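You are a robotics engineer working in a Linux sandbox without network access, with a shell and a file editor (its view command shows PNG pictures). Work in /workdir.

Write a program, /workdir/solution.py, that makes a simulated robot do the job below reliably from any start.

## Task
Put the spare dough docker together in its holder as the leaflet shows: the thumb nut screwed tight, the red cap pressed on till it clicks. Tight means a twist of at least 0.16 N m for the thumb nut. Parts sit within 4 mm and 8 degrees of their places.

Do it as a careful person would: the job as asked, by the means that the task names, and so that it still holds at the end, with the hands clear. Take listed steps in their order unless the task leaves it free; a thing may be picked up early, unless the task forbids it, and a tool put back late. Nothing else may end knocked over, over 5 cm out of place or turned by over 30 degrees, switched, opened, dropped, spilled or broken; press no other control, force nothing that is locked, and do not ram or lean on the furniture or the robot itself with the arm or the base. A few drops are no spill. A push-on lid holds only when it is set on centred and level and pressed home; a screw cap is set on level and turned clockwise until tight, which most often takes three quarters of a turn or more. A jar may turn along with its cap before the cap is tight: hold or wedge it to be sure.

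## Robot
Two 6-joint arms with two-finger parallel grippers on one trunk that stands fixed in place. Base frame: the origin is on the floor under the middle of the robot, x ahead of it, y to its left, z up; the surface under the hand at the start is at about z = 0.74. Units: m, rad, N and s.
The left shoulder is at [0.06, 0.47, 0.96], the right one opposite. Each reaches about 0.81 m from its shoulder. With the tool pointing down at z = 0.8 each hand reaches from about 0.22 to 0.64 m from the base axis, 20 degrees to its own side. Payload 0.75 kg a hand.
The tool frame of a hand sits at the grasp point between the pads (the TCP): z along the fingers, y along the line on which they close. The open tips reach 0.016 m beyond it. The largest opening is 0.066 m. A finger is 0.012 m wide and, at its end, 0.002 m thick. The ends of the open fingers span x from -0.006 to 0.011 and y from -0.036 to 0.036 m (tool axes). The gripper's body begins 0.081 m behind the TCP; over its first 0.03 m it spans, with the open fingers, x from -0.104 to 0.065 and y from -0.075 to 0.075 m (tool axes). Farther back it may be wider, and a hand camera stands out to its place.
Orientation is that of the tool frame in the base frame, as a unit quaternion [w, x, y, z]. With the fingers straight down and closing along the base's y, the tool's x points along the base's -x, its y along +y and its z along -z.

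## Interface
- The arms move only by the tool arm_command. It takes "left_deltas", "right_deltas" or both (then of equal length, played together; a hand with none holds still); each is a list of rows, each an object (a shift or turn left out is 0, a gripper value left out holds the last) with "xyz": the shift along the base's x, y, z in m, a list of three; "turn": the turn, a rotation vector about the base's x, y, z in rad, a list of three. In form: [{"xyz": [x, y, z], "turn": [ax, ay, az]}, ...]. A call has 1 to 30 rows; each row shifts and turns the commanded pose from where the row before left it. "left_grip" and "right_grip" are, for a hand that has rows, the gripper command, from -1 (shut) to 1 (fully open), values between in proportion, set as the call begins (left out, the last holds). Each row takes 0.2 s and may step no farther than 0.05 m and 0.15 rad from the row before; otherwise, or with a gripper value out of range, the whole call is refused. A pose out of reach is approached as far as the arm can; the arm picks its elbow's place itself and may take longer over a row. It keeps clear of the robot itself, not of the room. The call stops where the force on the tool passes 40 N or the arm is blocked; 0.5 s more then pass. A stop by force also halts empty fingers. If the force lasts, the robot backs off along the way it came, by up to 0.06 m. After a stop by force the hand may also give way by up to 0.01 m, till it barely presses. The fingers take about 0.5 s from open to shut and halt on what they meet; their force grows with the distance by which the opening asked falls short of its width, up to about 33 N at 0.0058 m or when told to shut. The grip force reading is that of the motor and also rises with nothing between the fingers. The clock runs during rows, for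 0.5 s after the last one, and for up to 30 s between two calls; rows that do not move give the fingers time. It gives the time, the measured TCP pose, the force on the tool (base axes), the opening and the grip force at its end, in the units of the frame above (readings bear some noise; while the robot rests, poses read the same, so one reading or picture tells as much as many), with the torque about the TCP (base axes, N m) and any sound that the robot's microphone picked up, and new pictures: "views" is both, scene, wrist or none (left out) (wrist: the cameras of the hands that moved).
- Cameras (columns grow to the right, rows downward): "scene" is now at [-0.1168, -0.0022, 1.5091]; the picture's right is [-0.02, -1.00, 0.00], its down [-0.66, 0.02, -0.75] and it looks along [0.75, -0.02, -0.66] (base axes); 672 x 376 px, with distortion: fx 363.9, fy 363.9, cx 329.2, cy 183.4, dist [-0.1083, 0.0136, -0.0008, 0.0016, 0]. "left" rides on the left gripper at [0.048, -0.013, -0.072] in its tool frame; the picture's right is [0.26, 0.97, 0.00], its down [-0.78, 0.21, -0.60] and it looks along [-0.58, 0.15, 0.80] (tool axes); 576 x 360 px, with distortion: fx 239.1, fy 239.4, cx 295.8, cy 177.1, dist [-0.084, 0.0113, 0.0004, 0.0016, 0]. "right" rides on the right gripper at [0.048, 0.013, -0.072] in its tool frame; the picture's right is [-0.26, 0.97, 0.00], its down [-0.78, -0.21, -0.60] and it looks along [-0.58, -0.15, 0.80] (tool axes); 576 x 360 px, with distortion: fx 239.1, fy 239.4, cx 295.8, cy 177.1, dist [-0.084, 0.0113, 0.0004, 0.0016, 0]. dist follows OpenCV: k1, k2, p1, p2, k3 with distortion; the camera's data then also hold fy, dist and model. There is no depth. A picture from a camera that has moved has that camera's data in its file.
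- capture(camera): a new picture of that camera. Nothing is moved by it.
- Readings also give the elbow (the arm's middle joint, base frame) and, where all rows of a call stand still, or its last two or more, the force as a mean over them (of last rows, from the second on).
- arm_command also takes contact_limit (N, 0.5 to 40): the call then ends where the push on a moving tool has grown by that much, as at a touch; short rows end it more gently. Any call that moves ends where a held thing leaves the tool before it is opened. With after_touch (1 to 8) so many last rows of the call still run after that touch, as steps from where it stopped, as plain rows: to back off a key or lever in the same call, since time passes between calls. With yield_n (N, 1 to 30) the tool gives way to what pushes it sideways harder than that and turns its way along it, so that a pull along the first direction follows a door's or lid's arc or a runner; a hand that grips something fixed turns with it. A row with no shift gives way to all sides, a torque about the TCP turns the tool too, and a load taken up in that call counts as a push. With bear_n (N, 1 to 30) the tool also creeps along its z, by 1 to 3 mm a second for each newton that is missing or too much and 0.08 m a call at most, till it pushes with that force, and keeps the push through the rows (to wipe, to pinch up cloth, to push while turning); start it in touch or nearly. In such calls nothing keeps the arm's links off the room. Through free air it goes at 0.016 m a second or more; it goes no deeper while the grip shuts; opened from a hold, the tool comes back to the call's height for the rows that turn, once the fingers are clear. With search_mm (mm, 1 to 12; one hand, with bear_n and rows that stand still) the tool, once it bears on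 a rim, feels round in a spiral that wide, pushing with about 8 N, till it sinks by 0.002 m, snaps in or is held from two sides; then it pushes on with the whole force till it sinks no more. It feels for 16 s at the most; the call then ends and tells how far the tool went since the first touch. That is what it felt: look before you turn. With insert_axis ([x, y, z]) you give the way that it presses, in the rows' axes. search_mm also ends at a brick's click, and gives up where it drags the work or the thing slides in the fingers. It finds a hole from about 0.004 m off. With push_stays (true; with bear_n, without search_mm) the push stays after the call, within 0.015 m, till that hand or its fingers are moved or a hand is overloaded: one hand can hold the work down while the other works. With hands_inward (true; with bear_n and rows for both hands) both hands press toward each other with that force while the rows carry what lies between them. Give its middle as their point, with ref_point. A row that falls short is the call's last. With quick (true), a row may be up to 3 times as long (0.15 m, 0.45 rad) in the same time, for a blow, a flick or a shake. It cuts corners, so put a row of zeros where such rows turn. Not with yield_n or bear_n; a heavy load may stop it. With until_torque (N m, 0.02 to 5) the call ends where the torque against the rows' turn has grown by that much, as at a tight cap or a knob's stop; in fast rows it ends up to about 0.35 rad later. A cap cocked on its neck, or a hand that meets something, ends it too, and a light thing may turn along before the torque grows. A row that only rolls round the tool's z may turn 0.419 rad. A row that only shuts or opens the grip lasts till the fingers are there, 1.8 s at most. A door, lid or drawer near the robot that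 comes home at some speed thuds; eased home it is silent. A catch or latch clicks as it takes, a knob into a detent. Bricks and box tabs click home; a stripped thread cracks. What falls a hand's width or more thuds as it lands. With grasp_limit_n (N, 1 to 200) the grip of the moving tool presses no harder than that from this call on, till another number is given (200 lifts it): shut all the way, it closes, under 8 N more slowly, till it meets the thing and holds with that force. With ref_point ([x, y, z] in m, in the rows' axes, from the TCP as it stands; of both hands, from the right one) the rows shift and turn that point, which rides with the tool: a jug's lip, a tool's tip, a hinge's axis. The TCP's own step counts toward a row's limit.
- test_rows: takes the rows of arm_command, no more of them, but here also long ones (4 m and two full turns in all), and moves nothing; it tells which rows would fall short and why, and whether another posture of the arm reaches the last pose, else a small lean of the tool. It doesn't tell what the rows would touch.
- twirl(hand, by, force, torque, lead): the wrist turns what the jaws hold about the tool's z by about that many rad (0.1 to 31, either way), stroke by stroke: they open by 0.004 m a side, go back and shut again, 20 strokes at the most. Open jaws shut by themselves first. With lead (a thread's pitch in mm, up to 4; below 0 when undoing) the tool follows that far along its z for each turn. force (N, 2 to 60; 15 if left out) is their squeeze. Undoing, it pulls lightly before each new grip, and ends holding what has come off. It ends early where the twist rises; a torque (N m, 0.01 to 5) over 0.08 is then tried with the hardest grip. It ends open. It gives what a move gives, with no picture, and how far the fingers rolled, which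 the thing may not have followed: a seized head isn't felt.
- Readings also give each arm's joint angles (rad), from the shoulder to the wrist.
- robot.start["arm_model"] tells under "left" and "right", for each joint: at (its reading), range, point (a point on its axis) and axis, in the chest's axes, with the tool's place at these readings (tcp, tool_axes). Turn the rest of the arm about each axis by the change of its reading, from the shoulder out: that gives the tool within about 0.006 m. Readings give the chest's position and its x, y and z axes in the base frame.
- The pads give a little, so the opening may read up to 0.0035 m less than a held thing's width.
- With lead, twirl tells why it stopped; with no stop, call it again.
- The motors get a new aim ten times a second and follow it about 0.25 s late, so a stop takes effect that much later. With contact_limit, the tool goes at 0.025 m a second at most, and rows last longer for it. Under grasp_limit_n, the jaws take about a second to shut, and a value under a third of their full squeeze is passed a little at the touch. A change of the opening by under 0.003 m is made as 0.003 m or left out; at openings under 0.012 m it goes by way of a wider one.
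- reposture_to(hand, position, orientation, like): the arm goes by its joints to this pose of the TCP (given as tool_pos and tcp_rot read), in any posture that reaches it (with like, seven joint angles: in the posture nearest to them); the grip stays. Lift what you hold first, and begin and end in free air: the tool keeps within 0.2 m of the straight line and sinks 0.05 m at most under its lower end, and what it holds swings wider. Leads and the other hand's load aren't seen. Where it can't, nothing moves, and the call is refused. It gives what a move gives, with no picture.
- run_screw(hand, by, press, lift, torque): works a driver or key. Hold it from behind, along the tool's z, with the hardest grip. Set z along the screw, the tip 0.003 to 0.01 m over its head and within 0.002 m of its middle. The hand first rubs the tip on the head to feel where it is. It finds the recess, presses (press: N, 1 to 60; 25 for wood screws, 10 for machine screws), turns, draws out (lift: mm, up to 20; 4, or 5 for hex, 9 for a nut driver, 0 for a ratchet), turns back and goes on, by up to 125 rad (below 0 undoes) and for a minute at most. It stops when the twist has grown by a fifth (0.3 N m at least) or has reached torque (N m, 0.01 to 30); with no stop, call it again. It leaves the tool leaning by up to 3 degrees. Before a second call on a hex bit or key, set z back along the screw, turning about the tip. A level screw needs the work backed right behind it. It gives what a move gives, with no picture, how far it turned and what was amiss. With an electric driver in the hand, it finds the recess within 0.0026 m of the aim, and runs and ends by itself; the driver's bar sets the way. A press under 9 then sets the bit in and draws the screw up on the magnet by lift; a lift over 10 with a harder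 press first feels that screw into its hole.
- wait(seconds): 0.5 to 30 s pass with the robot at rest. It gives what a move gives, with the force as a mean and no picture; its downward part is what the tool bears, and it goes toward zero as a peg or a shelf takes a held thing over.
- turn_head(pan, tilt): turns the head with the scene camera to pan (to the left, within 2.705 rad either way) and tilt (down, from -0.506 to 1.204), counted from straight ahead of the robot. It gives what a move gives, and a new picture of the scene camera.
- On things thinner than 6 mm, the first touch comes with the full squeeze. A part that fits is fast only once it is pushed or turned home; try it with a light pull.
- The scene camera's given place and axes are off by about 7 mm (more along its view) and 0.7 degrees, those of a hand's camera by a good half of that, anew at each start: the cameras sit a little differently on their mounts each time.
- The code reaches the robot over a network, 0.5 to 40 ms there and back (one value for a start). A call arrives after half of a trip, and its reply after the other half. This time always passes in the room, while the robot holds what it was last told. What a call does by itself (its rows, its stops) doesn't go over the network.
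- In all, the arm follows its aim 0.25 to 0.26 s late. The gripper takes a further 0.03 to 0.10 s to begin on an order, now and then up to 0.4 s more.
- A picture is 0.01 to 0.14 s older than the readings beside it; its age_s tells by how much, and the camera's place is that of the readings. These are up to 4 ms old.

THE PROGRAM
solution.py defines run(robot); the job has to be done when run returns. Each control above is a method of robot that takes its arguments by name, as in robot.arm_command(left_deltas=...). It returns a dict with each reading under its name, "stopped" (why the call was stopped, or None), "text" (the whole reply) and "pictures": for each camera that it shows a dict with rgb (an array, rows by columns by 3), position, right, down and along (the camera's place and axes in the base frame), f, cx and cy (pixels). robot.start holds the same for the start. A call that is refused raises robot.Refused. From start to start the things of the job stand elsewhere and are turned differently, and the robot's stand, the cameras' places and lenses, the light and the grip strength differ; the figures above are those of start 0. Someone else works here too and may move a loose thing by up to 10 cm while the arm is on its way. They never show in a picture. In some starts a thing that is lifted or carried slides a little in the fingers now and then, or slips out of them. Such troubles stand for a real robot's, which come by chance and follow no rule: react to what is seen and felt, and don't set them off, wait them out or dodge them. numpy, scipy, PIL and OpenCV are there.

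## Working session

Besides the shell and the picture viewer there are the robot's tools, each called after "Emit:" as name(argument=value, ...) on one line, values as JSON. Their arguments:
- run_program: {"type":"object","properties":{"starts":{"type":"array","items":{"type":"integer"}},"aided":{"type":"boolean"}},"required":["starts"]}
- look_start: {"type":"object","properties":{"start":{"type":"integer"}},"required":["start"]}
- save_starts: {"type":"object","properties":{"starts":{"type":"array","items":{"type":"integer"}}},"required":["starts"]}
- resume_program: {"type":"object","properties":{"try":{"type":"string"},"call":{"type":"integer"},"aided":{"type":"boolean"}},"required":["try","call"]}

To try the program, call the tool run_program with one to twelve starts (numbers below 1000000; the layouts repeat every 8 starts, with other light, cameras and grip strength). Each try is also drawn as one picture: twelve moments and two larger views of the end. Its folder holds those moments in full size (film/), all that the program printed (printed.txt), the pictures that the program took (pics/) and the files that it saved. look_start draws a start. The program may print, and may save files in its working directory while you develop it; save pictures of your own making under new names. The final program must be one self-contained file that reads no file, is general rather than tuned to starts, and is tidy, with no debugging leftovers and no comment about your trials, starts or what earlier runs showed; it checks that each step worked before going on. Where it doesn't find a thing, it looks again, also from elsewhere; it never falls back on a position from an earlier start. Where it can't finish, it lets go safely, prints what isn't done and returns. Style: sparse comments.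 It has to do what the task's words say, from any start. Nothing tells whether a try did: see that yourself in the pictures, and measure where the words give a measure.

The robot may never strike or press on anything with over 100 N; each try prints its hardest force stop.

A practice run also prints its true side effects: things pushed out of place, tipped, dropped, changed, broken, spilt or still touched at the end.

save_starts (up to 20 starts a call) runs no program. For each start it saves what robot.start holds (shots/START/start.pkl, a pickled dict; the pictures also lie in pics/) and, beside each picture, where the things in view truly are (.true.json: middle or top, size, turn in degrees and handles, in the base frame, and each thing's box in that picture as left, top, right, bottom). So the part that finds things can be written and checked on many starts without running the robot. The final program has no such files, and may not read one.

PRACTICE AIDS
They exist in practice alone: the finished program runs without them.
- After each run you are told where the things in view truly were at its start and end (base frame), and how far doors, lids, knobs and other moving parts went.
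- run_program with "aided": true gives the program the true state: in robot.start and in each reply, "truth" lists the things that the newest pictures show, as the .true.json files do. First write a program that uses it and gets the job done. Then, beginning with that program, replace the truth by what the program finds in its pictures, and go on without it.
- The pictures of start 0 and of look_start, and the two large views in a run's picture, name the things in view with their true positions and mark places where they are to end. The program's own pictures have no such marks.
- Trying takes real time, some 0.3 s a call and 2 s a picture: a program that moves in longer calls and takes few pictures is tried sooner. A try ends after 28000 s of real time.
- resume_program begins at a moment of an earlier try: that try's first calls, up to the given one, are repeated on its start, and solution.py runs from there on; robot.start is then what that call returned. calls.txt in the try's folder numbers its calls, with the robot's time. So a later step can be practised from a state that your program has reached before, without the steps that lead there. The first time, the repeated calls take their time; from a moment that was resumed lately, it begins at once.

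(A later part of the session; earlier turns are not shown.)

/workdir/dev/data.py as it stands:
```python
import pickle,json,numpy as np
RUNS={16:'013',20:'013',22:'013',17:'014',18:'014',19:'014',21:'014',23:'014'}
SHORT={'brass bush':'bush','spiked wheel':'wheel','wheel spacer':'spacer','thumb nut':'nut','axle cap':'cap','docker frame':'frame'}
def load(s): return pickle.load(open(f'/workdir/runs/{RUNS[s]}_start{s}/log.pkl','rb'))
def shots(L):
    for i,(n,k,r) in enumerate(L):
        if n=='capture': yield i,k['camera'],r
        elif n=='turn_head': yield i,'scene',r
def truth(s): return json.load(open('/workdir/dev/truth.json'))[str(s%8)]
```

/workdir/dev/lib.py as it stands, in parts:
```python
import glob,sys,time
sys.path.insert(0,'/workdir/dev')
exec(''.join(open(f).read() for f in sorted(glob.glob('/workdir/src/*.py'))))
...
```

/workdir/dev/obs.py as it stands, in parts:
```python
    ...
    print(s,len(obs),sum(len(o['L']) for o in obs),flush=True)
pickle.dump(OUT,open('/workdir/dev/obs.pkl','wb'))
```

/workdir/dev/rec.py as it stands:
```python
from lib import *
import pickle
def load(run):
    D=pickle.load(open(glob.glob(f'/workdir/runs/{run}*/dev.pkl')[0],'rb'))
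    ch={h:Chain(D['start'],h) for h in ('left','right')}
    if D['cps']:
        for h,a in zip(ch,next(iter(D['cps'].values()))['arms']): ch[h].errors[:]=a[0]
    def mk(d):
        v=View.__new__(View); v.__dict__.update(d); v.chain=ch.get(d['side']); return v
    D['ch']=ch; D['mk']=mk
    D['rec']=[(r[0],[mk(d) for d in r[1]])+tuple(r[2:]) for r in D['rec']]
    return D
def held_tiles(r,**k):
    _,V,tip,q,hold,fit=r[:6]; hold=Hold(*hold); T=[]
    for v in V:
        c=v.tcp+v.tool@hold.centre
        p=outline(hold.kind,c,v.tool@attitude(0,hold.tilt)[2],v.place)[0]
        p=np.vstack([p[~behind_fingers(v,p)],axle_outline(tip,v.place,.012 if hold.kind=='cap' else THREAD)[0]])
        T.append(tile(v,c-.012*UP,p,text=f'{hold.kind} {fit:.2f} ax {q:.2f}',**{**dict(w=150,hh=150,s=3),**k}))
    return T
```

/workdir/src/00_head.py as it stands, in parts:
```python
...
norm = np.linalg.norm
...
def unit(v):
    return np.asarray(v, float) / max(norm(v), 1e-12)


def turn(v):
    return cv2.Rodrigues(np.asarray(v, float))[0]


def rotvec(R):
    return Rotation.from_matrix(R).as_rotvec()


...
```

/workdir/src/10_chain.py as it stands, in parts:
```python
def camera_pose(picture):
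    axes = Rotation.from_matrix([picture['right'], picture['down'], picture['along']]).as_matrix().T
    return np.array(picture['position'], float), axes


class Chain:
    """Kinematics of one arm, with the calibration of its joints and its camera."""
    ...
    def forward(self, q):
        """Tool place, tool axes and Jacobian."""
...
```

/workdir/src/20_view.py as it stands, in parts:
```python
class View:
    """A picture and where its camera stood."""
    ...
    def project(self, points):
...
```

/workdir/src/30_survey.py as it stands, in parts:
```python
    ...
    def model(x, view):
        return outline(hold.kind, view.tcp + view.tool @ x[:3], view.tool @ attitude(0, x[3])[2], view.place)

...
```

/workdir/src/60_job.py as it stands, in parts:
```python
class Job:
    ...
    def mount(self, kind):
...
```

```bash
cd /workdir && cat > dev/model.py <<'EOF'
import sys; sys.path.insert(0,'/workdir/dev')
from lib import *
import pickle
OBS=pickle.load(open('/workdir/dev/obs.pkl','rb'))
def fk(c,q,shift=None):
    R,t,axes,points=np.eye(3),np.zeros(3),[],[]
    P=c.points if shift is None else c.points+shift[:6]
    for axis,point,angle in zip(c.axes,P,q-c.at):
        axes.append(R@axis); points.append(R@point+t); R=R@turn(axis*angle); t=points[-1]-R@point
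    return R@(c.tcp if shift is None else c.tcp+shift[6])+t,R@c.tool,np.array(axes),np.array(points)
def torque(c,q):
    p,R,A,P=fk(c,q)
    M=[(1,.8,(P[1]+P[2])/2),(2,.9,(P[2]+P[4])/2),(4,.3,P[4]),(5,.9,p+R@[-.01,0,-.11])]
    return np.array([sum(m*9.8*-np.cross(A[j],x-P[j])[2] for k,m,x in M if k>=j) for j in range(6)])
TERMS={'off':(6,.04),'rot':(3,.007),'sh':(3,.007),'sag':(6,None),'gain':(6,.02),'harm':(12,.015),'harm2':(12,.01),'len':(3,.003),'base':(6,None),'f':(1,.01),'back':(6,.01),'cxy':(2,2.),'k1':(1,.01)}
SP={'sag':np.array([1e-9,.005,.005,.03,.02,.1]),'base':np.array([.005]*3+[.01]*3)}
def solve(s,terms,train=('survey','lying'),show=False):
    D=OBS[s]; ch={h:Chain(D['start'],h) for h in ('left','right')}
    sp=np.concatenate([SP.get(t,np.full(TERMS[t][0],TERMS[t][1] or 0.)) for t in terms]); n=len(sp)
    O=[o for o in D['obs'] if o['L']]
    for o in O: o['tau']=torque(ch[o['side']],o['q'])
    def un(x):
        out={};k=0
        for t in terms: out[t]=(x*sp)[k:k+TERMS[t][0]]; k+=TERMS[t][0]
        return out
    def view(o,E):
        c=ch[o['side']]; q=o['q']; g=lambda t:E.get(t,np.zeros(TERMS[t][0]))
        d=g('off')+g('sag')*o['tau']+g('gain')*(q-[0,.5,1.3,0,.5,0])+g('harm')[:6]*np.sin(q)+g('harm')[6:]*np.cos(q)+g('harm2')[:6]*np.sin(2*q)+g('harm2')[6:]*np.cos(2*q)+g('back')*np.tanh(o['tau']/.05)
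        sh=np.zeros((7,3)); L=g('len')
        sh[2:]+=unit(c.points[2]-c.points[1])*L[0]; sh[3:]+=c.axes[3]*L[1]; sh[5:]+=c.axes[5]*L[2]
        p,R,_,_=fk(c,q+d,sh); B=turn(g('base')[3:]); p=c.shoulder+B@(p-c.shoulder)+g('base')[:3]; R=B@R
        v=View.__new__(View); v.focal=o['focal']*(1+g('f')[0]); v.centre=o['centre']+g('cxy'); v.dist=o['dist']+np.eye(5)[0]*g('k1')[0]
        v.tcp,v.tool=p,R; v.place=p+R@(c.mount[0]+g('sh')); v.axes=R@turn(g('rot'))@c.mount[1]
        return v
    def res(o,E,M):
        v=view(o,E); pts=[M[i] for i,*_ in o['L']]+[v.tcp+v.tool@m for m,_ in o['fing']]
        return (v.project(np.array(pts))-np.array([l[1] for l in o['L']]+[u for _,u in o['fing']])).ravel()
    x=np.zeros(2*n+2*len(D['marks']))
    for k,h in enumerate(ch): x[k*n:k*n+12]=D['errors'][h]/sp[:12]
    def MM(x): return D['marks']+np.c_[x[2*n:].reshape(-1,2)*.02,np.zeros(len(D['marks']))]
    T=[o for o in O if o['tag'] in train]
    for it in range(5):
        rows=[np.eye(len(x))]; rhs=[-x]; M=MM(x)
        for o in T:
            k=n*(o['side']=='right'); xx=x[k:k+n]; r=res(o,un(xx),M); J=np.zeros((len(r),len(x)))
            for j in range(n): J[:,k+j]=(res(o,un(xx+np.eye(n)[j]*1e-3),M)-r)*1e3
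            for j in range(2):
                dr=(res(o,un(xx),M+np.eye(3)[j]*2e-5)-r)*1e3
                for a,(i,*_) in enumerate(o['L']): J[2*a:2*a+2,2*n+2*i+j]=dr[2*a:2*a+2]
            sc=np.array([max(.15,.05/l[2]) for l in o['L']]+[.3]*len(o['fing']))*(3 if it<2 else 1)
            w=np.repeat((sc**2+(r.reshape(-1,2)**2).sum(1)/4)**-.5,2); rows.append(J*w[:,None]); rhs.append(-r*w)
        x=x+np.linalg.lstsq(np.vstack(rows),np.concatenate(rhs),rcond=None)[0]
    out={}
    for o in O:
        k=n*(o['side']=='right'); r=res(o,un(x[k:k+n]),MM(x)).reshape(-1,2)[:len(o['L'])]
        out.setdefault(o['tag'],[]).extend(norm(r,axis=1)*([l[2]/.24 for l in o['L']]))
    if show:
        for k in (0,n): print('   ',{t:(v*1e3).round(1).tolist() for t,v in un(x[k:k+n]).items() if t not in ('rot','sh')})
    return ' '.join(f"{np.median(v):.2f}/{np.percentile(v,90):.2f}" for v in out.values())
B=['off','rot','sh']
if __name__=='__main__':
    for extra in ([],['sag'],['gain'],['harm'],['len'],['base'],['f','cxy','k1'],['back']):
        print(extra,' | '.join(solve(s,B+extra) for s in (24,26,27,31,28)),flush=True)
EOF
time python3 dev/model.py
```

```text
[] 0.31/0.64 0.30/1.74 | 0.70/2.13 | 0.55/3.43 1.42/1.61 | 0.90/2.99 0.63/2.38 | 0.44/1.21 0.47/4.43
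['sag'] 0.29/0.62 0.27/1.65 | 0.44/1.61 | 0.47/1.83 7.70/7.77 | 0.57/2.82 0.55/2.01 | 0.43/0.98 0.43/4.48
['gain'] 0.27/0.65 0.29/1.59 | 0.33/1.35 | 0.31/1.60 7.16/7.57 | 0.43/2.75 0.68/2.04 | 0.43/0.99 0.44/4.49
['harm'] 0.27/0.59 0.27/1.69 | 0.22/1.47 | 0.31/1.21 0.41/0.66 | 0.44/1.40 0.56/1.81 | 0.34/0.78 0.38/4.10
['len'] 0.30/0.62 0.31/1.82 | 0.39/1.14 | 0.41/1.86 6.37/6.62 | 0.48/2.74 0.57/2.37 | 0.46/1.03 0.46/4.22
['base'] 0.30/0.65 0.28/1.77 | 0.39/1.62 | 0.51/3.31 1.12/1.21 | 0.51/2.55 0.55/2.59 | 0.34/0.87 0.29/2.89
['f', 'cxy', 'k1'] 0.27/0.63 0.27/1.64 | 0.53/1.85 | 0.50/3.18 4.43/4.56 | 0.89/2.81 0.57/1.93 | 0.39/1.04 0.44/4.36
['back'] 0.31/0.61 0.28/1.74 | 0.45/1.98 | 0.54/3.30 1.13/1.40 | 0.66/3.22 0.62/2.39 | 0.42/1.25 0.47/4.41
real	0m23.631s
user	0m40.239s
sys	0m0.065s
```

```bash
cd /workdir && python3 - <<'EOF'
p='dev/model.py'; s=open(p).read()
s=s.replace("'len':(3,.003)","'harm3':(12,.007),'harm4':(12,.005),'len':(3,.003)").replace("+g('back')*np.tanh","+g('harm3')[:6]*np.sin(3*q)+g('harm3')[6:]*np.cos(3*q)+g('harm4')[:6]*np.sin(4*q)+g('harm4')[6:]*np.cos(4*q)+g('back')*np.tanh")
open(p,'w').write(s)
EOF
cat > /tmp/a.py <<'EOF'
import sys; sys.path.insert(0,'/workdir/dev')
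from model import *
for extra in (['harm2'],['harm3'],['harm4'],['harm','harm2'],['harm','sag','base','len'],['harm2','sag','base','len'],['harm','harm2','harm3','sag','base','len','back']):
    print(extra,' | '.join(solve(s,B+extra) for s in (24,26,27,31,28)),flush=True)
for s in (27,31): solve(s,B+['harm','harm2','sag','base'],show=True)
EOF
python3 /tmp/a.py
```

```text
['harm2'] 0.26/0.54 0.27/1.73 | 0.17/1.31 | 0.32/0.94 0.23/0.24 | 0.45/1.51 0.62/1.65 | 0.32/0.88 0.38/4.04
['harm3'] 0.23/0.61 0.25/1.66 | 0.21/1.08 | 0.28/0.92 0.25/0.30 | 0.42/1.50 0.56/1.96 | 0.32/0.85 0.38/3.94
['harm4'] 0.25/0.62 0.26/1.57 | 0.18/0.90 | 0.29/0.88 0.12/0.18 | 0.39/1.42 0.54/2.20 | 0.35/0.73 0.38/3.79
['harm', 'harm2'] 0.23/0.55 0.22/1.50 | 0.18/0.96 | 0.25/0.76 0.17/0.19 | 0.34/1.10 0.53/1.93 | 0.30/0.79 0.36/3.89
['harm', 'sag', 'base', 'len'] 0.21/0.45 0.25/1.21 | 0.15/0.56 | 0.26/0.75 0.17/0.24 | 0.29/1.06 0.49/1.85 | 0.18/0.45 0.25/3.23
['harm2', 'sag', 'base', 'len'] 0.23/0.40 0.23/1.06 | 0.14/0.46 | 0.24/0.68 0.12/0.12 | 0.31/1.20 0.54/1.67 | 0.19/0.50 0.26/3.17
['harm', 'harm2', 'harm3', 'sag', 'base', 'len', 'back'] 0.16/0.33 0.19/1.00 | 0.15/0.43 | 0.20/0.57 0.03/0.03 | 0.22/0.60 0.45/1.77 | 0.17/0.38 0.23/2.92
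    {'off': [-10.1, -30.9, -1.7, -28.9, 77.8, 21.1], 'harm': [13.8, -0.8, 5.5, 3.3, 3.4, 4.9, -7.8, -10.2, -5.2, -1.0, 13.2, -3.7], 'harm2': [4.0, 1.4, -6.1, 1.2, 3.3, -5.2, -2.4, -12.1, -9.5, 2.8, 3.1, 2.7], 'sag': [-0.0, 2.6, -1.2, 17.8, -13.9, -12.9], 'base': [2.7, -2.7, -5.6, 9.9, 4.4, 0.6]}
    {'off': [21.8, -9.5, 24.9, -29.8, -34.2, -1.2], 'harm': [10.2, 2.3, -1.2, -2.4, 2.8, 11.5, -1.6, 0.4, -0.4, -2.6, 4.2, -33.9], 'harm2': [3.2, 11.9, 5.0, 0.8, 9.4, -7.4, -1.6, -0.7, 5.0, -4.9, -3.0, 18.0], 'sag': [0.0, -1.8, -1.1, 2.6, -0.0, -18.5], 'base': [0.6, 2.0, 2.1, -9.6, 4.7, 1.3]}
    {'off': [-19.0, -8.3, 18.8, 48.4, -13.3, 63.1], 'harm': [3.5, -2.9, -8.6, 8.1, 9.8, 3.5, 0.6, -0.0, 6.4, 2.9, 10.9, -5.4], 'harm2': [4.2, 5.8, -4.1, -2.7, 4.3, 0.8, -2.2, -0.7, 1.1, -2.3, -1.2, 2.5], 'sag': [-0.0, 0.1, -3.6, -8.3, -13.0, -36.7], 'base': [0.6, 1.0, 1.4, 0.6, 7.0, 1.2]}
    {'off': [2.6, -17.1, 19.3, -25.8, -14.0, -36.1], 'harm': [24.6, 0.1, 7.3, 13.8, -9.1, 3.2, -13.5, -5.5, 12.4, -7.1, 24.9, -7.1], 'harm2': [-5.1, -8.4, -6.1, -9.4, 3.4, -4.3, 10.1, 1.9, -2.6, 6.5, -18.3, 2.6], 'sag': [-0.0, 2.3, -5.4, -13.6, 3.0, 32.2], 'base': [0.7, -0.0, -3.0, -1.2, -4.0, 0.1]}
```

```bash
cd /workdir && cat > /tmp/a.py <<'EOF'
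import sys; sys.path.insert(0,'/workdir/dev')
from rec import *
import json
C=pickle.load(open('/workdir/dev/cal.pkl','rb'))
for s in sorted(C): print(s,*[np.degrees(C[s][0][h][:6]).round(1) for h in ('left','right')])
for s in (24,26,31):
    D=load(f'019_start{s}'); V=D['rec'][0][1]
    F=[f for f in sorted(glob.glob(f'/workdir/runs/019_start{s}/pics/*.json')) if 'scene' not in f and 'true' not in f and '000_' not in f][:14]
    out=[]
    for v,f in zip(V,F):
        J=json.load(open(f)); J=J.get('camera',J); p,A=camera_pose(J); tp,R,_=v.chain.forward(v.q)
        out.append(f"{norm(p-tp-R@v.chain.mount[0])*1e3:.1f}/{norm(rotvec(A.T@R@v.chain.mount[1]))*1e3:.0f}")
    print(s,' '.join(out),{k:J[k] for k in J if k in('age_s','f','fy','cx','cy','dist','model')})
EOF
python3 /tmp/a.py; sed -n 1,60p dev/w6.py | grep -n -i -E "repost|capture|views|rest|wait" | head
```

```text
16 [ 0.9  0.1 -0.2 -3.1 -0.4 -1.4] [ 0.3  0.2 -0.3 -0.2 -0.9  4.1]
17 [ 0.2 -0.2  0.4  0.1  0.8 -0.2] [ 1.5  0.4 -0.2 -5.2  1.5 -0.7]
18 [-0.3 -0.2  0.3 -0.5  0.3 -1.4] [ 2.6  0.4 -0.5 -5.8 -1.4  3.3]
19 [-0.4  0.6 -0.3 -1.5  3.8  0.8] [ 1.7  0.5 -0.3 -2.1 -1.3 -1.3]
20 [ 2.   0.1 -0.  -4.3  0.7 -0.5] [ 0.4 -0.2  0.7 -2.1  2.   2.2]
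21 [-0.1  0.1 -0.3 -0.8  0.7 -1.5] [-0.6 -0.3  0.   3.  -1.4  0.9]
22 [ 0.   0.1  0.  -1.5 -0.3 -1. ] [ 1.4 -0.1  0.2 -2.5 -2.3 -3. ]
23 [-0.7 -0.4  0.3  2.7 -0.6  3.8] [ 0.3  0.3 -0.2 -1.5 -0.1 -2.5]
24 0.2/1 0.4/2 0.4/1 0.9/2 0.7/2 1.0/2 0.5/2 0.3/2 0.5/2 0.4/2 1.3/2 0.8/3 0.7/2 0.6/3 {'f': 239.1, 'cx': 295.8, 'cy': 177.1, 'fy': 239.4, 'dist': [-0.084, 0.0113, 0.0004, 0.0016, 0], 'model': 'radial', 'age_s': 0.026}
26 0.5/3 0.5/2 0.8/2 0.6/3 0.7/2 0.8/2 0.4/2 0.4/1 0.2/1 0.2/1 0.7/2 0.6/2 0.4/2 0.3/1 {'f': 239.1, 'cx': 295.8, 'cy': 177.1, 'fy': 239.4, 'dist': [-0.084, 0.0113, 0.0004, 0.0016, 0], 'model': 'radial', 'age_s': 0.098}
31 0.2/2 0.4/2 0.5/2 0.8/2 0.6/1 0.4/1 0.4/2 0.5/1 0.4/2 0.4/2 0.8/5 0.7/4 0.5/3 0.4/3 {'f': 239.1, 'cx': 295.8, 'cy': 177.1, 'fy': 239.4, 'dist': [-0.084, 0.0113, 0.0004, 0.0016, 0], 'model': 'radial', 'age_s': 0.09}
1:VIEWS=[(.30,.30,.98,0,15,1),(.30,.08,.98,0,15,1),(.45,.14,.98,0,20,1),(.50,.40,.98,-80,20,1),(.46,.16,1.0,-60,25,0),(.38,.02,1.0,-50,30,0),(.36,.22,1.08,-30,5,1),(.42,.36,.86,-35,30,1),(.33,.2,.86,10,30,1)]
11:        for x,y,z,az,tilt,g in VIEWS:
```

```bash
cd /workdir; wc -l src/*.py dev/*.py; ls runs
```

```text
    77 src/00_head.py
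    63 src/10_chain.py
   215 src/20_view.py
   206 src/30_survey.py
   168 src/40_arm.py
    93 src/50_plan.py
   357 src/60_job.py
    22 dev/a1.py
    70 dev/arm0.py
   105 dev/arm1.py
   129 dev/arm2.py
    25 dev/ax1.py
    24 dev/base.py
    67 dev/cal1.py
    33 dev/cal2.py
     9 dev/data.py
    22 dev/dcam.py
    24 dev/fing.py
    21 dev/fing2.py
    16 dev/geo.py
    76 dev/harness.py
    29 dev/kin.py
    31 dev/lib.py
    63 dev/model.py
    17 dev/mont.py
    30 dev/obs.py
    20 dev/rec.py
    66 dev/w1.py
    51 dev/w1lib.py
    17 dev/w2.py
    19 dev/w3.py
    32 dev/w4.py
    15 dev/w5.py
    26 dev/w6.py
    34 dev/x1.py
  2272 total
002_start2
003_start0
004_start0
005_start8
006_start8
007_start8
008_start8
009_start8
010_start8
011_start8
012_start8
013_start16
013_start17
013_start18
013_start19
013_start20
013_start21
013_start22
013_start23
014_start17
014_start18
014_start19
014_start21
014_start23
015_start8
016_start8
016_start9
017_start8
018_start8
019_start24
019_start25
019_start26
019_start27
019_start28
019_start29
019_start30
019_start31
```

```bash
cd /workdir; cat src/00_head.py src/10_chain.py src/20_view.py
```

```text
"""Assembles the dough docker: bush, wheels and spacers, bush, thumb nut, cap."""
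from collections import namedtuple
from contextlib import suppress

import cv2
import numpy as np
from scipy.ndimage import map_coordinates
from scipy.optimize import least_squares
from scipy.spatial.transform import Rotation

deg = np.radians
norm = np.linalg.norm
UP = np.array([0., 0., 1.])
TABLE = 0.74
AXLE_RADIUS, AXLE_TOP, THREAD = .004, TABLE + .184, .024
TIGHT = .16
TILT = deg(49)
HIGH = AXLE_TOP + .065
PLATE_TOP, COLLAR, HANDLE_LEVEL = TABLE + .01, TABLE + .0355, TABLE + .098
PITCH, NUT_RESTS, NUT_SEAT, CAP_SEAT = .00125, AXLE_TOP - .0105, AXLE_TOP - .018, AXLE_TOP - .0005
CORNER = np.array([.0086, 0, .016])  # the fingertips' lower corner, in tool axes

Shape = namedtuple('Shape', 'radius height wall bore extent')
SHAPES = {
    'bush': Shape(.008, .009, .009, .0045, .008),
    'wheel': Shape(.018, .010, .010, .0045, .028),
    'spacer': Shape(.011, .009, .009, .0045, .011),
    'nut': Shape(.015, .012, .012, .004, .015),
    'cap': Shape(.008, .016, .013, 0., .008),
}
Blob = namedtuple('Blob', 'kind pixel place')
Part = namedtuple('Part', 'kind place phase')
Hold = namedtuple('Hold', 'kind centre tilt')  # centre in tool axes; the tool's tilt that holds it level
ORDER = ['bush'] + ['wheel', 'spacer'] * 5 + ['wheel', 'bush', 'nut', 'cap']


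class Trouble(Exception):
    """The job cannot go on."""


class Setback(Exception):
    """A step failed and may be tried again."""


def unit(v):
    return np.asarray(v, float) / max(norm(v), 1e-12)


def turn(v):
    return cv2.Rodrigues(np.asarray(v, float))[0]


def rotvec(R):
    return Rotation.from_matrix(R).as_rotvec()


def heading(angle):
    return np.array([np.cos(angle), np.sin(angle), 0.])


def bearing(v):
    return np.arctan2(v[1], v[0])


def wrap(angle, period=2 * np.pi):
    return (angle + period / 2) % period - period / 2


def grid(*axes):
    return np.stack(np.meshgrid(*axes, indexing='ij'), -1).reshape(-1, len(axes))


def attitude(azimuth, tilt):
    """Tool axes with the fingers leaning by tilt from straight down toward azimuth."""
    return turn(azimuth * UP) @ turn([0, -tilt, 0]) @ np.diag([-1., 1., -1.])


def camera_pose(picture):
    axes = Rotation.from_matrix([picture['right'], picture['down'], picture['along']]).as_matrix().T
    return np.array(picture['position'], float), axes


class Chain:
    """Kinematics of one arm, with the calibration of its joints and its camera."""
    JOINTS = [0, 1, 3, 4, 5, 6]

    def __init__(self, start, side):
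        model = {k: np.array(v) for k, v in start['arm_model'][side].items()
                 if k in ('at', 'range', 'point', 'axis', 'tcp', 'tool_axes')}
        chest = np.array(start['chest position'])
        self.side = side
        self.at, self.limits = model['at'][self.JOINTS], model['range'][self.JOINTS]
        self.points = model['point'][self.JOINTS] + chest
        self.axes = np.array([unit(a) for a in model['axis'][self.JOINTS]])
        self.tcp = model['tcp'] + chest
        self.tool = Rotation.from_matrix(model['tool_axes'].T).as_matrix()
        self.shoulder = np.r_[self.points[0, :2], self.points[1, 2]]
        (p, R), (place, axes) = self.read_pose(start), camera_pose(start['pictures'][side])
        self.mount = R.T @ (place - p), R.T @ axes
        self.errors = np.zeros(12)  # joint zeros, camera turn, camera shift

    def forward(self, q):
        """Tool place, tool axes and Jacobian."""
        R, t, axes, points = np.eye(3), np.zeros(3), [], []
        for axis, point, angle in zip(self.axes, self.points, q - self.at):
            axes.append(R @ axis)
            points.append(R @ point + t)
            R = R @ turn(axis * angle)
            t = points[-1] - R @ point
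        p, axes = R @ self.tcp + t, np.array(axes)
        return p, R @ self.tool, np.vstack([np.cross(axes, p - np.array(points)).T, axes.T])

    def true(self, q):
        return self.forward(q + self.errors[:6])

    def inverse(self, p, R, q):
        """Joint readings that truly put the tool at this pose, or None."""
        scale = np.array([1, 1, 1, .2, .2, .2])
        for _ in range(60):
            place, axes, J = self.true(q)
            miss, J = np.r_[p - place, rotvec(R @ axes.T)] * scale, J * scale[:, None]
            if norm(miss) < 3e-5:
                break
            step = J.T @ np.linalg.solve(J @ J.T + 1e-5 * np.eye(6), miss)
            q = np.clip(q + step / max(1, abs(step).max() / .3), *self.limits.T)
        return q if norm(miss) < 1e-3 else None

    def read_pose(self, reply):
        w, x, y, z = reply[self.side + '_tcp_rot']
        return np.array(reply[self.side + '_tool_pos']), Rotation.from_quat([x, y, z, w]).as_matrix()

    def read_joints(self, reply):
        """The joint readings, refined by the finer pose reading."""
        q = np.array(reply[self.side + '_joint angles'])[self.JOINTS]
        (p, R), (place, axes, J) = self.read_pose(reply), self.forward(q)
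        weight = np.repeat([3, .4], 3)
        miss = np.r_[p - place, rotvec(R @ axes.T)] * weight
        return q + np.linalg.lstsq(np.vstack([J * weight[:, None], np.eye(6)]), np.r_[miss, np.zeros(6)], rcond=None)[0]


class View:
    """A picture and where its camera stood."""

    def __init__(self, picture, chain=None, reply=None):
        self.rgb = picture['rgb']
        self.focal = np.array([picture['f'], picture.get('fy', picture['f'])])
        self.centre = np.array([picture['cx'], picture['cy']])
        self.dist = np.array(picture.get('dist', np.zeros(5)), float)
        self.place, self.axes = camera_pose(picture)
        self.chain = chain
        if chain:
            self.q, self.opening = chain.read_joints(reply), reply[chain.side + '_grip_width']
            self.relocate()

    def relocate(self):
        errors, (shift, axes) = self.chain.errors, self.chain.mount
        self.tcp, self.tool, _ = self.chain.true(self.q)
        self.place = self.tcp + self.tool @ (shift + errors[9:])
        self.axes = self.tool @ turn(errors[6:9]) @ axes

    def project(self, points):
        local = (np.asarray(points) - self.place) @ self.axes
        x, y = np.moveaxis(np.clip(local[..., :2] / np.maximum(local[..., 2:], 1e-3), -1.7, 1.7), -1, 0)
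        k1, k2, p1, p2, k3 = self.dist
        r = x * x + y * y
        gain = 1 + r * (k1 + r * (k2 + r * k3))
        return self.centre + self.focal * np.stack([x * gain + 2 * p1 * x * y + p2 * (r + 2 * x * x),
                                                    y * gain + 2 * p2 * x * y + p1 * (r + 2 * y * y)], -1)

    def rays(self, pixels):
        flat = (np.reshape(pixels, (-1, 1, 2)) - self.centre) / self.focal
        flat = cv2.undistortPointsIter(flat, np.eye(3), self.dist, None, None, (3, 30, 1e-8))[:, 0]
        rays = np.c_[flat, np.ones(len(flat))] @ self.axes.T
        return rays / norm(rays, axis=1, keepdims=True)

    def on_level(self, pixels, z):
        rays = self.rays(pixels)
        return self.place + rays * (z - self.place[2]) / np.minimum(rays[:, 2:], -1e-3)

    def shows(self, pixels, margin=2):
        return ((pixels >= margin) & (pixels < np.array(self.rgb.shape[1::-1]) - margin)).all(-1)

    def sample(self, image, pixels):
        where = [pixels[..., 1], pixels[..., 0]]
        planes = np.moveaxis(np.atleast_3d(image), 2, 0)
        return np.stack([map_coordinates(p, where, np.float32, order=1, mode='nearest') for p in planes], -1)

    def colours(self):
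        """Redness, blueness and lightness of each pixel, as logarithms relative to the table's."""
        image = np.log(cv2.GaussianBlur(self.rgb.astype(np.float32), (0, 0), .7) + 6)
        tones = np.dstack([image[..., 0] - image[..., 1], image[..., 2] - image[..., 1], image[..., 1]])
        some, table = tones[::3, ::3].reshape(-1, 3), np.array([-.34, .03, 4.95])
        for reach in (.2, .12):
            near = (norm(some[:, :2] - table[:2], axis=1) < reach) & (some[:, 2] > 4.1)
            if near.sum() > 100:
                table = np.median(some[near], 0)
        return np.moveaxis(tones - table.astype(np.float32), 2, 0)

    def masks(self):
        red, blue, light = self.colours()
        grey = (red > .18) & (red < .5) & (abs(blue + .03) < .15)
        return {
            'wheel': grey & (light > -.35),
            'nut': grey & (light < -.5),
            'spacer': (red - blue > 1.12) & (blue < -.3),
            'cap': (red > .66) & (blue > -.2),
            'bush': (blue < -.15) & (light < -.3) & (red > .1) & (red < .7 - .2 * blue),
            'wood': (red > .35) & (red < .75) & (blue < -.2) & (red - blue < 1.2) & (light > -.45),
            'table': np.hypot(red, blue) < .17,
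        }


def outline(kind, centre, axis, eye):
    """Points and tangents along the edges of a part that can be seen from eye."""
    shape = SHAPES[kind]
    sight = eye - centre
    axis = axis if kind == 'cap' or sight @ axis > -.002 else -axis
    front = unit(sight - axis * (sight @ axis))
    side = np.cross(axis, front)
    limb = np.arccos(min(shape.radius / max(sight @ front, 1e-6), .9))
    foot, top = -shape.height / 2, shape.wall - shape.height / 2
    arcs = [(shape.radius, foot, np.linspace(-limb, limb, 22)[1:-1])]
    if shape.bore:
        arcs += [(shape.radius, top, deg(np.arange(5, 360, 10))), (shape.bore, top, deg(np.arange(9, 360, 18)))]
    else:
        arcs += [(shape.radius, top, np.linspace(-limb, limb, 14)[1:-1])]
    points, tangents = [], []
    for radius, level, angles in arcs:
        cos, sin = np.cos(angles)[:, None], np.sin(angles)[:, None]
        points.append(centre + axis * level + radius * (cos * front + sin * side))
        tangents.append(cos * side - sin * front)
    if kind != 'wheel':
        levels = np.linspace(foot, top, 8 if shape.bore else 14)[1:-1, None]
        for angle in (limb, -limb):
            points.append(centre + axis * levels + shape.radius * (np.cos(angle) * front + np.sin(angle) * side))
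            tangents.append(np.tile(axis, (len(levels), 1)))
    return np.vstack(points), np.vstack(tangents)


def axle_outline(tip, eye, length):
    """Points and tangents along the edges of the axle's threaded end."""
    front = unit((eye - tip) * [1, 1, 0])
    side = np.cross(UP, front)
    levels = np.linspace(.002, length - .002, 16)[:, None]
    angles = deg(np.linspace(-50, 50, 6))[:, None]
    arc, along = np.cos(angles) * front + np.sin(angles) * side, np.cos(angles) * side - np.sin(angles) * front
    points = [side * AXLE_RADIUS - UP * levels, -side * AXLE_RADIUS - UP * levels, -.003 * arc, AXLE_RADIUS * arc - length * UP]
    return tip + np.vstack(points), np.vstack([np.tile(UP, (32, 1)), along, along])


def plate_outline(middle, azimuth):
    corners = np.array([[1, 1, 0], [-1, 1, 0], [-1, -1, 0], [1, -1, 0]]) * [.1105, .045, 0] @ turn(-azimuth * UP)
    runs = np.roll(corners, 1, 0) - corners
    points = middle + corners[:, None] + np.linspace(.05, .95, 10)[:, None] * runs[:, None]
    return points.reshape(-1, 3), np.repeat([unit(run) for run in runs], 10, 0)


def behind_fingers(view, points):
    sights = points + np.linspace(.01, .5, 40)[:, None, None] * (view.place - points)
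    x, y, z = np.moveaxis((sights - view.tcp) @ view.tool - CORNER, -1, 0)
    inside = (z < .0005) & (x < .0005 - .2 * z) & (x > .35 * z - .0105) & (abs(y) > view.opening / 2 - .0004)
    return (inside & (abs(y) < view.opening / 2 + .002 - .445 * z)).any(0)


def fingertip(side, opening):
    """Points and tangents along the outline of a fingertip, in tool axes."""
    origins = CORNER + [[0, opening / 2, 0], [-.01, opening / 2, 0], [0, opening / 2 + .0015, 0]]
    runs = np.array([[-.01, 0, 0], [-.007, .0019, -.02], [.004, .0089, -.02]])
    points = origins[:, None] + np.linspace(.15, .85, 8)[:, None] * runs[:, None]
    return points.reshape(-1, 3) * [1, side, 1], np.repeat([unit(run) for run in runs], 8, 0) * [1, side, 1]


def edge_normals(view, points, tangents):
    pixels = view.project(points)
    along = view.project(points + 1e-4 * tangents) - pixels
    return pixels, along[..., ::-1] * [1, -1] / np.maximum(norm(along, axis=-1, keepdims=True), 1e-9)


def edge_votes(view, points, tangents, shifts, span=1.):
    """How well the outline lies on edges, from 0 to 1, for each of its shifts."""
    pixels, normals = edge_normals(view, points + shifts[:, None], tangents)
    one, other = (view.sample(view.rgb, pixels + k * span * normals) for k in (-1, 1))
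    contrast = norm(one - other, axis=-1) / ((one + other).mean(-1) / 2 + 25)
    return (np.tanh(contrast / .25) * view.shows(pixels)).mean(1)


def edge_profiles(view, points, tangents, reach):
    """Edge strength across each model point, for offsets of up to reach pixels."""
    pixels, normals = edge_normals(view, points, tangents)
    offsets = np.arange(-reach - .75, reach + .76, .25)
    spots = pixels[:, None] + offsets[:, None] * normals[:, None]
    tones = sum(view.sample(view.rgb, spots + k * normals[:, None, ::-1] * [1, -1]) for k in (-.6, .6)) / 2
    strength = norm(tones[:, 6:] - tones[:, :-6], axis=2) * view.shows(pixels)[:, None]
    return pixels, normals, offsets[3:-3], strength, tones.mean((1, 2))


def fit_edges(views, model, start, spread, reaches=(3, 2, 1.2, .8, .8)):
    """Pulls model(x, view) onto the pictures' edges. Gives x and the share of its points that lie on one."""
    start, spread = np.array(start, float), np.array(spread, float)
    x = start.copy()
    for reach in reaches:
        rows, misses, hits = [np.eye(len(x))], [(start - x) / spread], []
        for view in views:
            pixels, normals, offsets, strength, level = edge_profiles(view, *model(x, view), 2 * reach)
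            left, mid, right = strength[:, :-2], strength[:, 1:-1], strength[:, 2:]
            merit = mid * (mid >= left) * (mid > right) * np.exp(-.5 * (offsets[1:-1] / reach) ** 2)
            best = np.arange(len(merit)), merit.argmax(1)
            bend = np.maximum(2 * mid[best] - left[best] - right[best], 1e-6)
            miss = offsets[1:-1][best[1]] + np.clip((right[best] - left[best]) / bend, -1, 1) / 8
            contrast = mid[best] * (merit[best] > 0) / (level + 25)
            weight = np.clip(contrast / .25, 0, 1) / (1 + (miss / (.6 * reach)) ** 2) ** .5 / .8
            slopes = [((view.project(model(x + d, view)[0]) - pixels) * normals).sum(1) * 100
                      for d in np.diag(spread) / 100]
            rows.append(np.array(slopes).T * weight[:, None])
            misses.append(miss * weight)
            hits.append((contrast > .1) & (abs(miss) < .8))
        x = x + spread * np.linalg.lstsq(np.vstack(rows), np.concatenate(misses), rcond=None)[0]
    return x, np.concatenate(hits).mean()


def fit_lying(views, kind, guess, level=TABLE, slack=(.01, .01, 1e-5)):
    """Centre of a part that lies flat near guess, and how well it fits."""
    start = np.r_[guess[:2], level + SHAPES[kind].height / 2]
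    return fit_edges(views, lambda x, view: outline(kind, x, UP, view.place), start, slack)


def find_blobs(view):
    """Patches of a part's colour and size with table around them."""
    masks, found = view.masks(), []
    for kind, shape in SHAPES.items():
        mask = cv2.morphologyEx(masks[kind].astype(np.uint8), cv2.MORPH_CLOSE, np.ones((3, 3), np.uint8))
        _, labels, stats, _ = cv2.connectedComponentsWithStats(mask)
        for label, (x, y, w, h, area) in enumerate(stats):
            if label == 0 or not 8 <= area < 20000 or not view.shows(np.array([[x, y], [x + w, y + h]]), 3).all():
                continue
            hull = cv2.convexHull(cv2.findNonZero((labels[y:y + h, x:x + w] == label).astype(np.uint8)) + [x, y])
            moments = cv2.moments(hull)
            if moments['m00'] < 3:
                continue
            pixel = np.array([moments['m10'], moments['m01']]) / moments['m00']
            place = view.on_level(pixel, TABLE + shape.height / 2)[0]
            if not (.15 < place[0] < 1 and abs(place[1]) < .75 and unit(view.place - place)[2] > .25):
                continue
            ring = np.array([heading(a) for a in deg(np.arange(0, 360, 15))])
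            body = np.vstack([ring * shape.radius + UP * z * shape.height for z in (-.5, .4)] + [ring * shape.extent * .9])
            model = cv2.convexHull(view.project(place + body).astype(np.float32))
            size = (moments['m00'] + cv2.arcLength(hull, True) / 2) / cv2.contourArea(model)
            length = cv2.minEnclosingCircle(hull)[1] / cv2.minEnclosingCircle(model)[1]
            around = pixel + (model[:, 0] - pixel) * (1.3 + 3 / cv2.minEnclosingCircle(model)[1])
            solid = area > .4 * moments['m00']
            if solid and .4 < size < 1.7 and length < 1.4 and view.sample(masks['table'], around).mean() > .45:
                found.append(Blob(kind, pixel, place))
    return found
```

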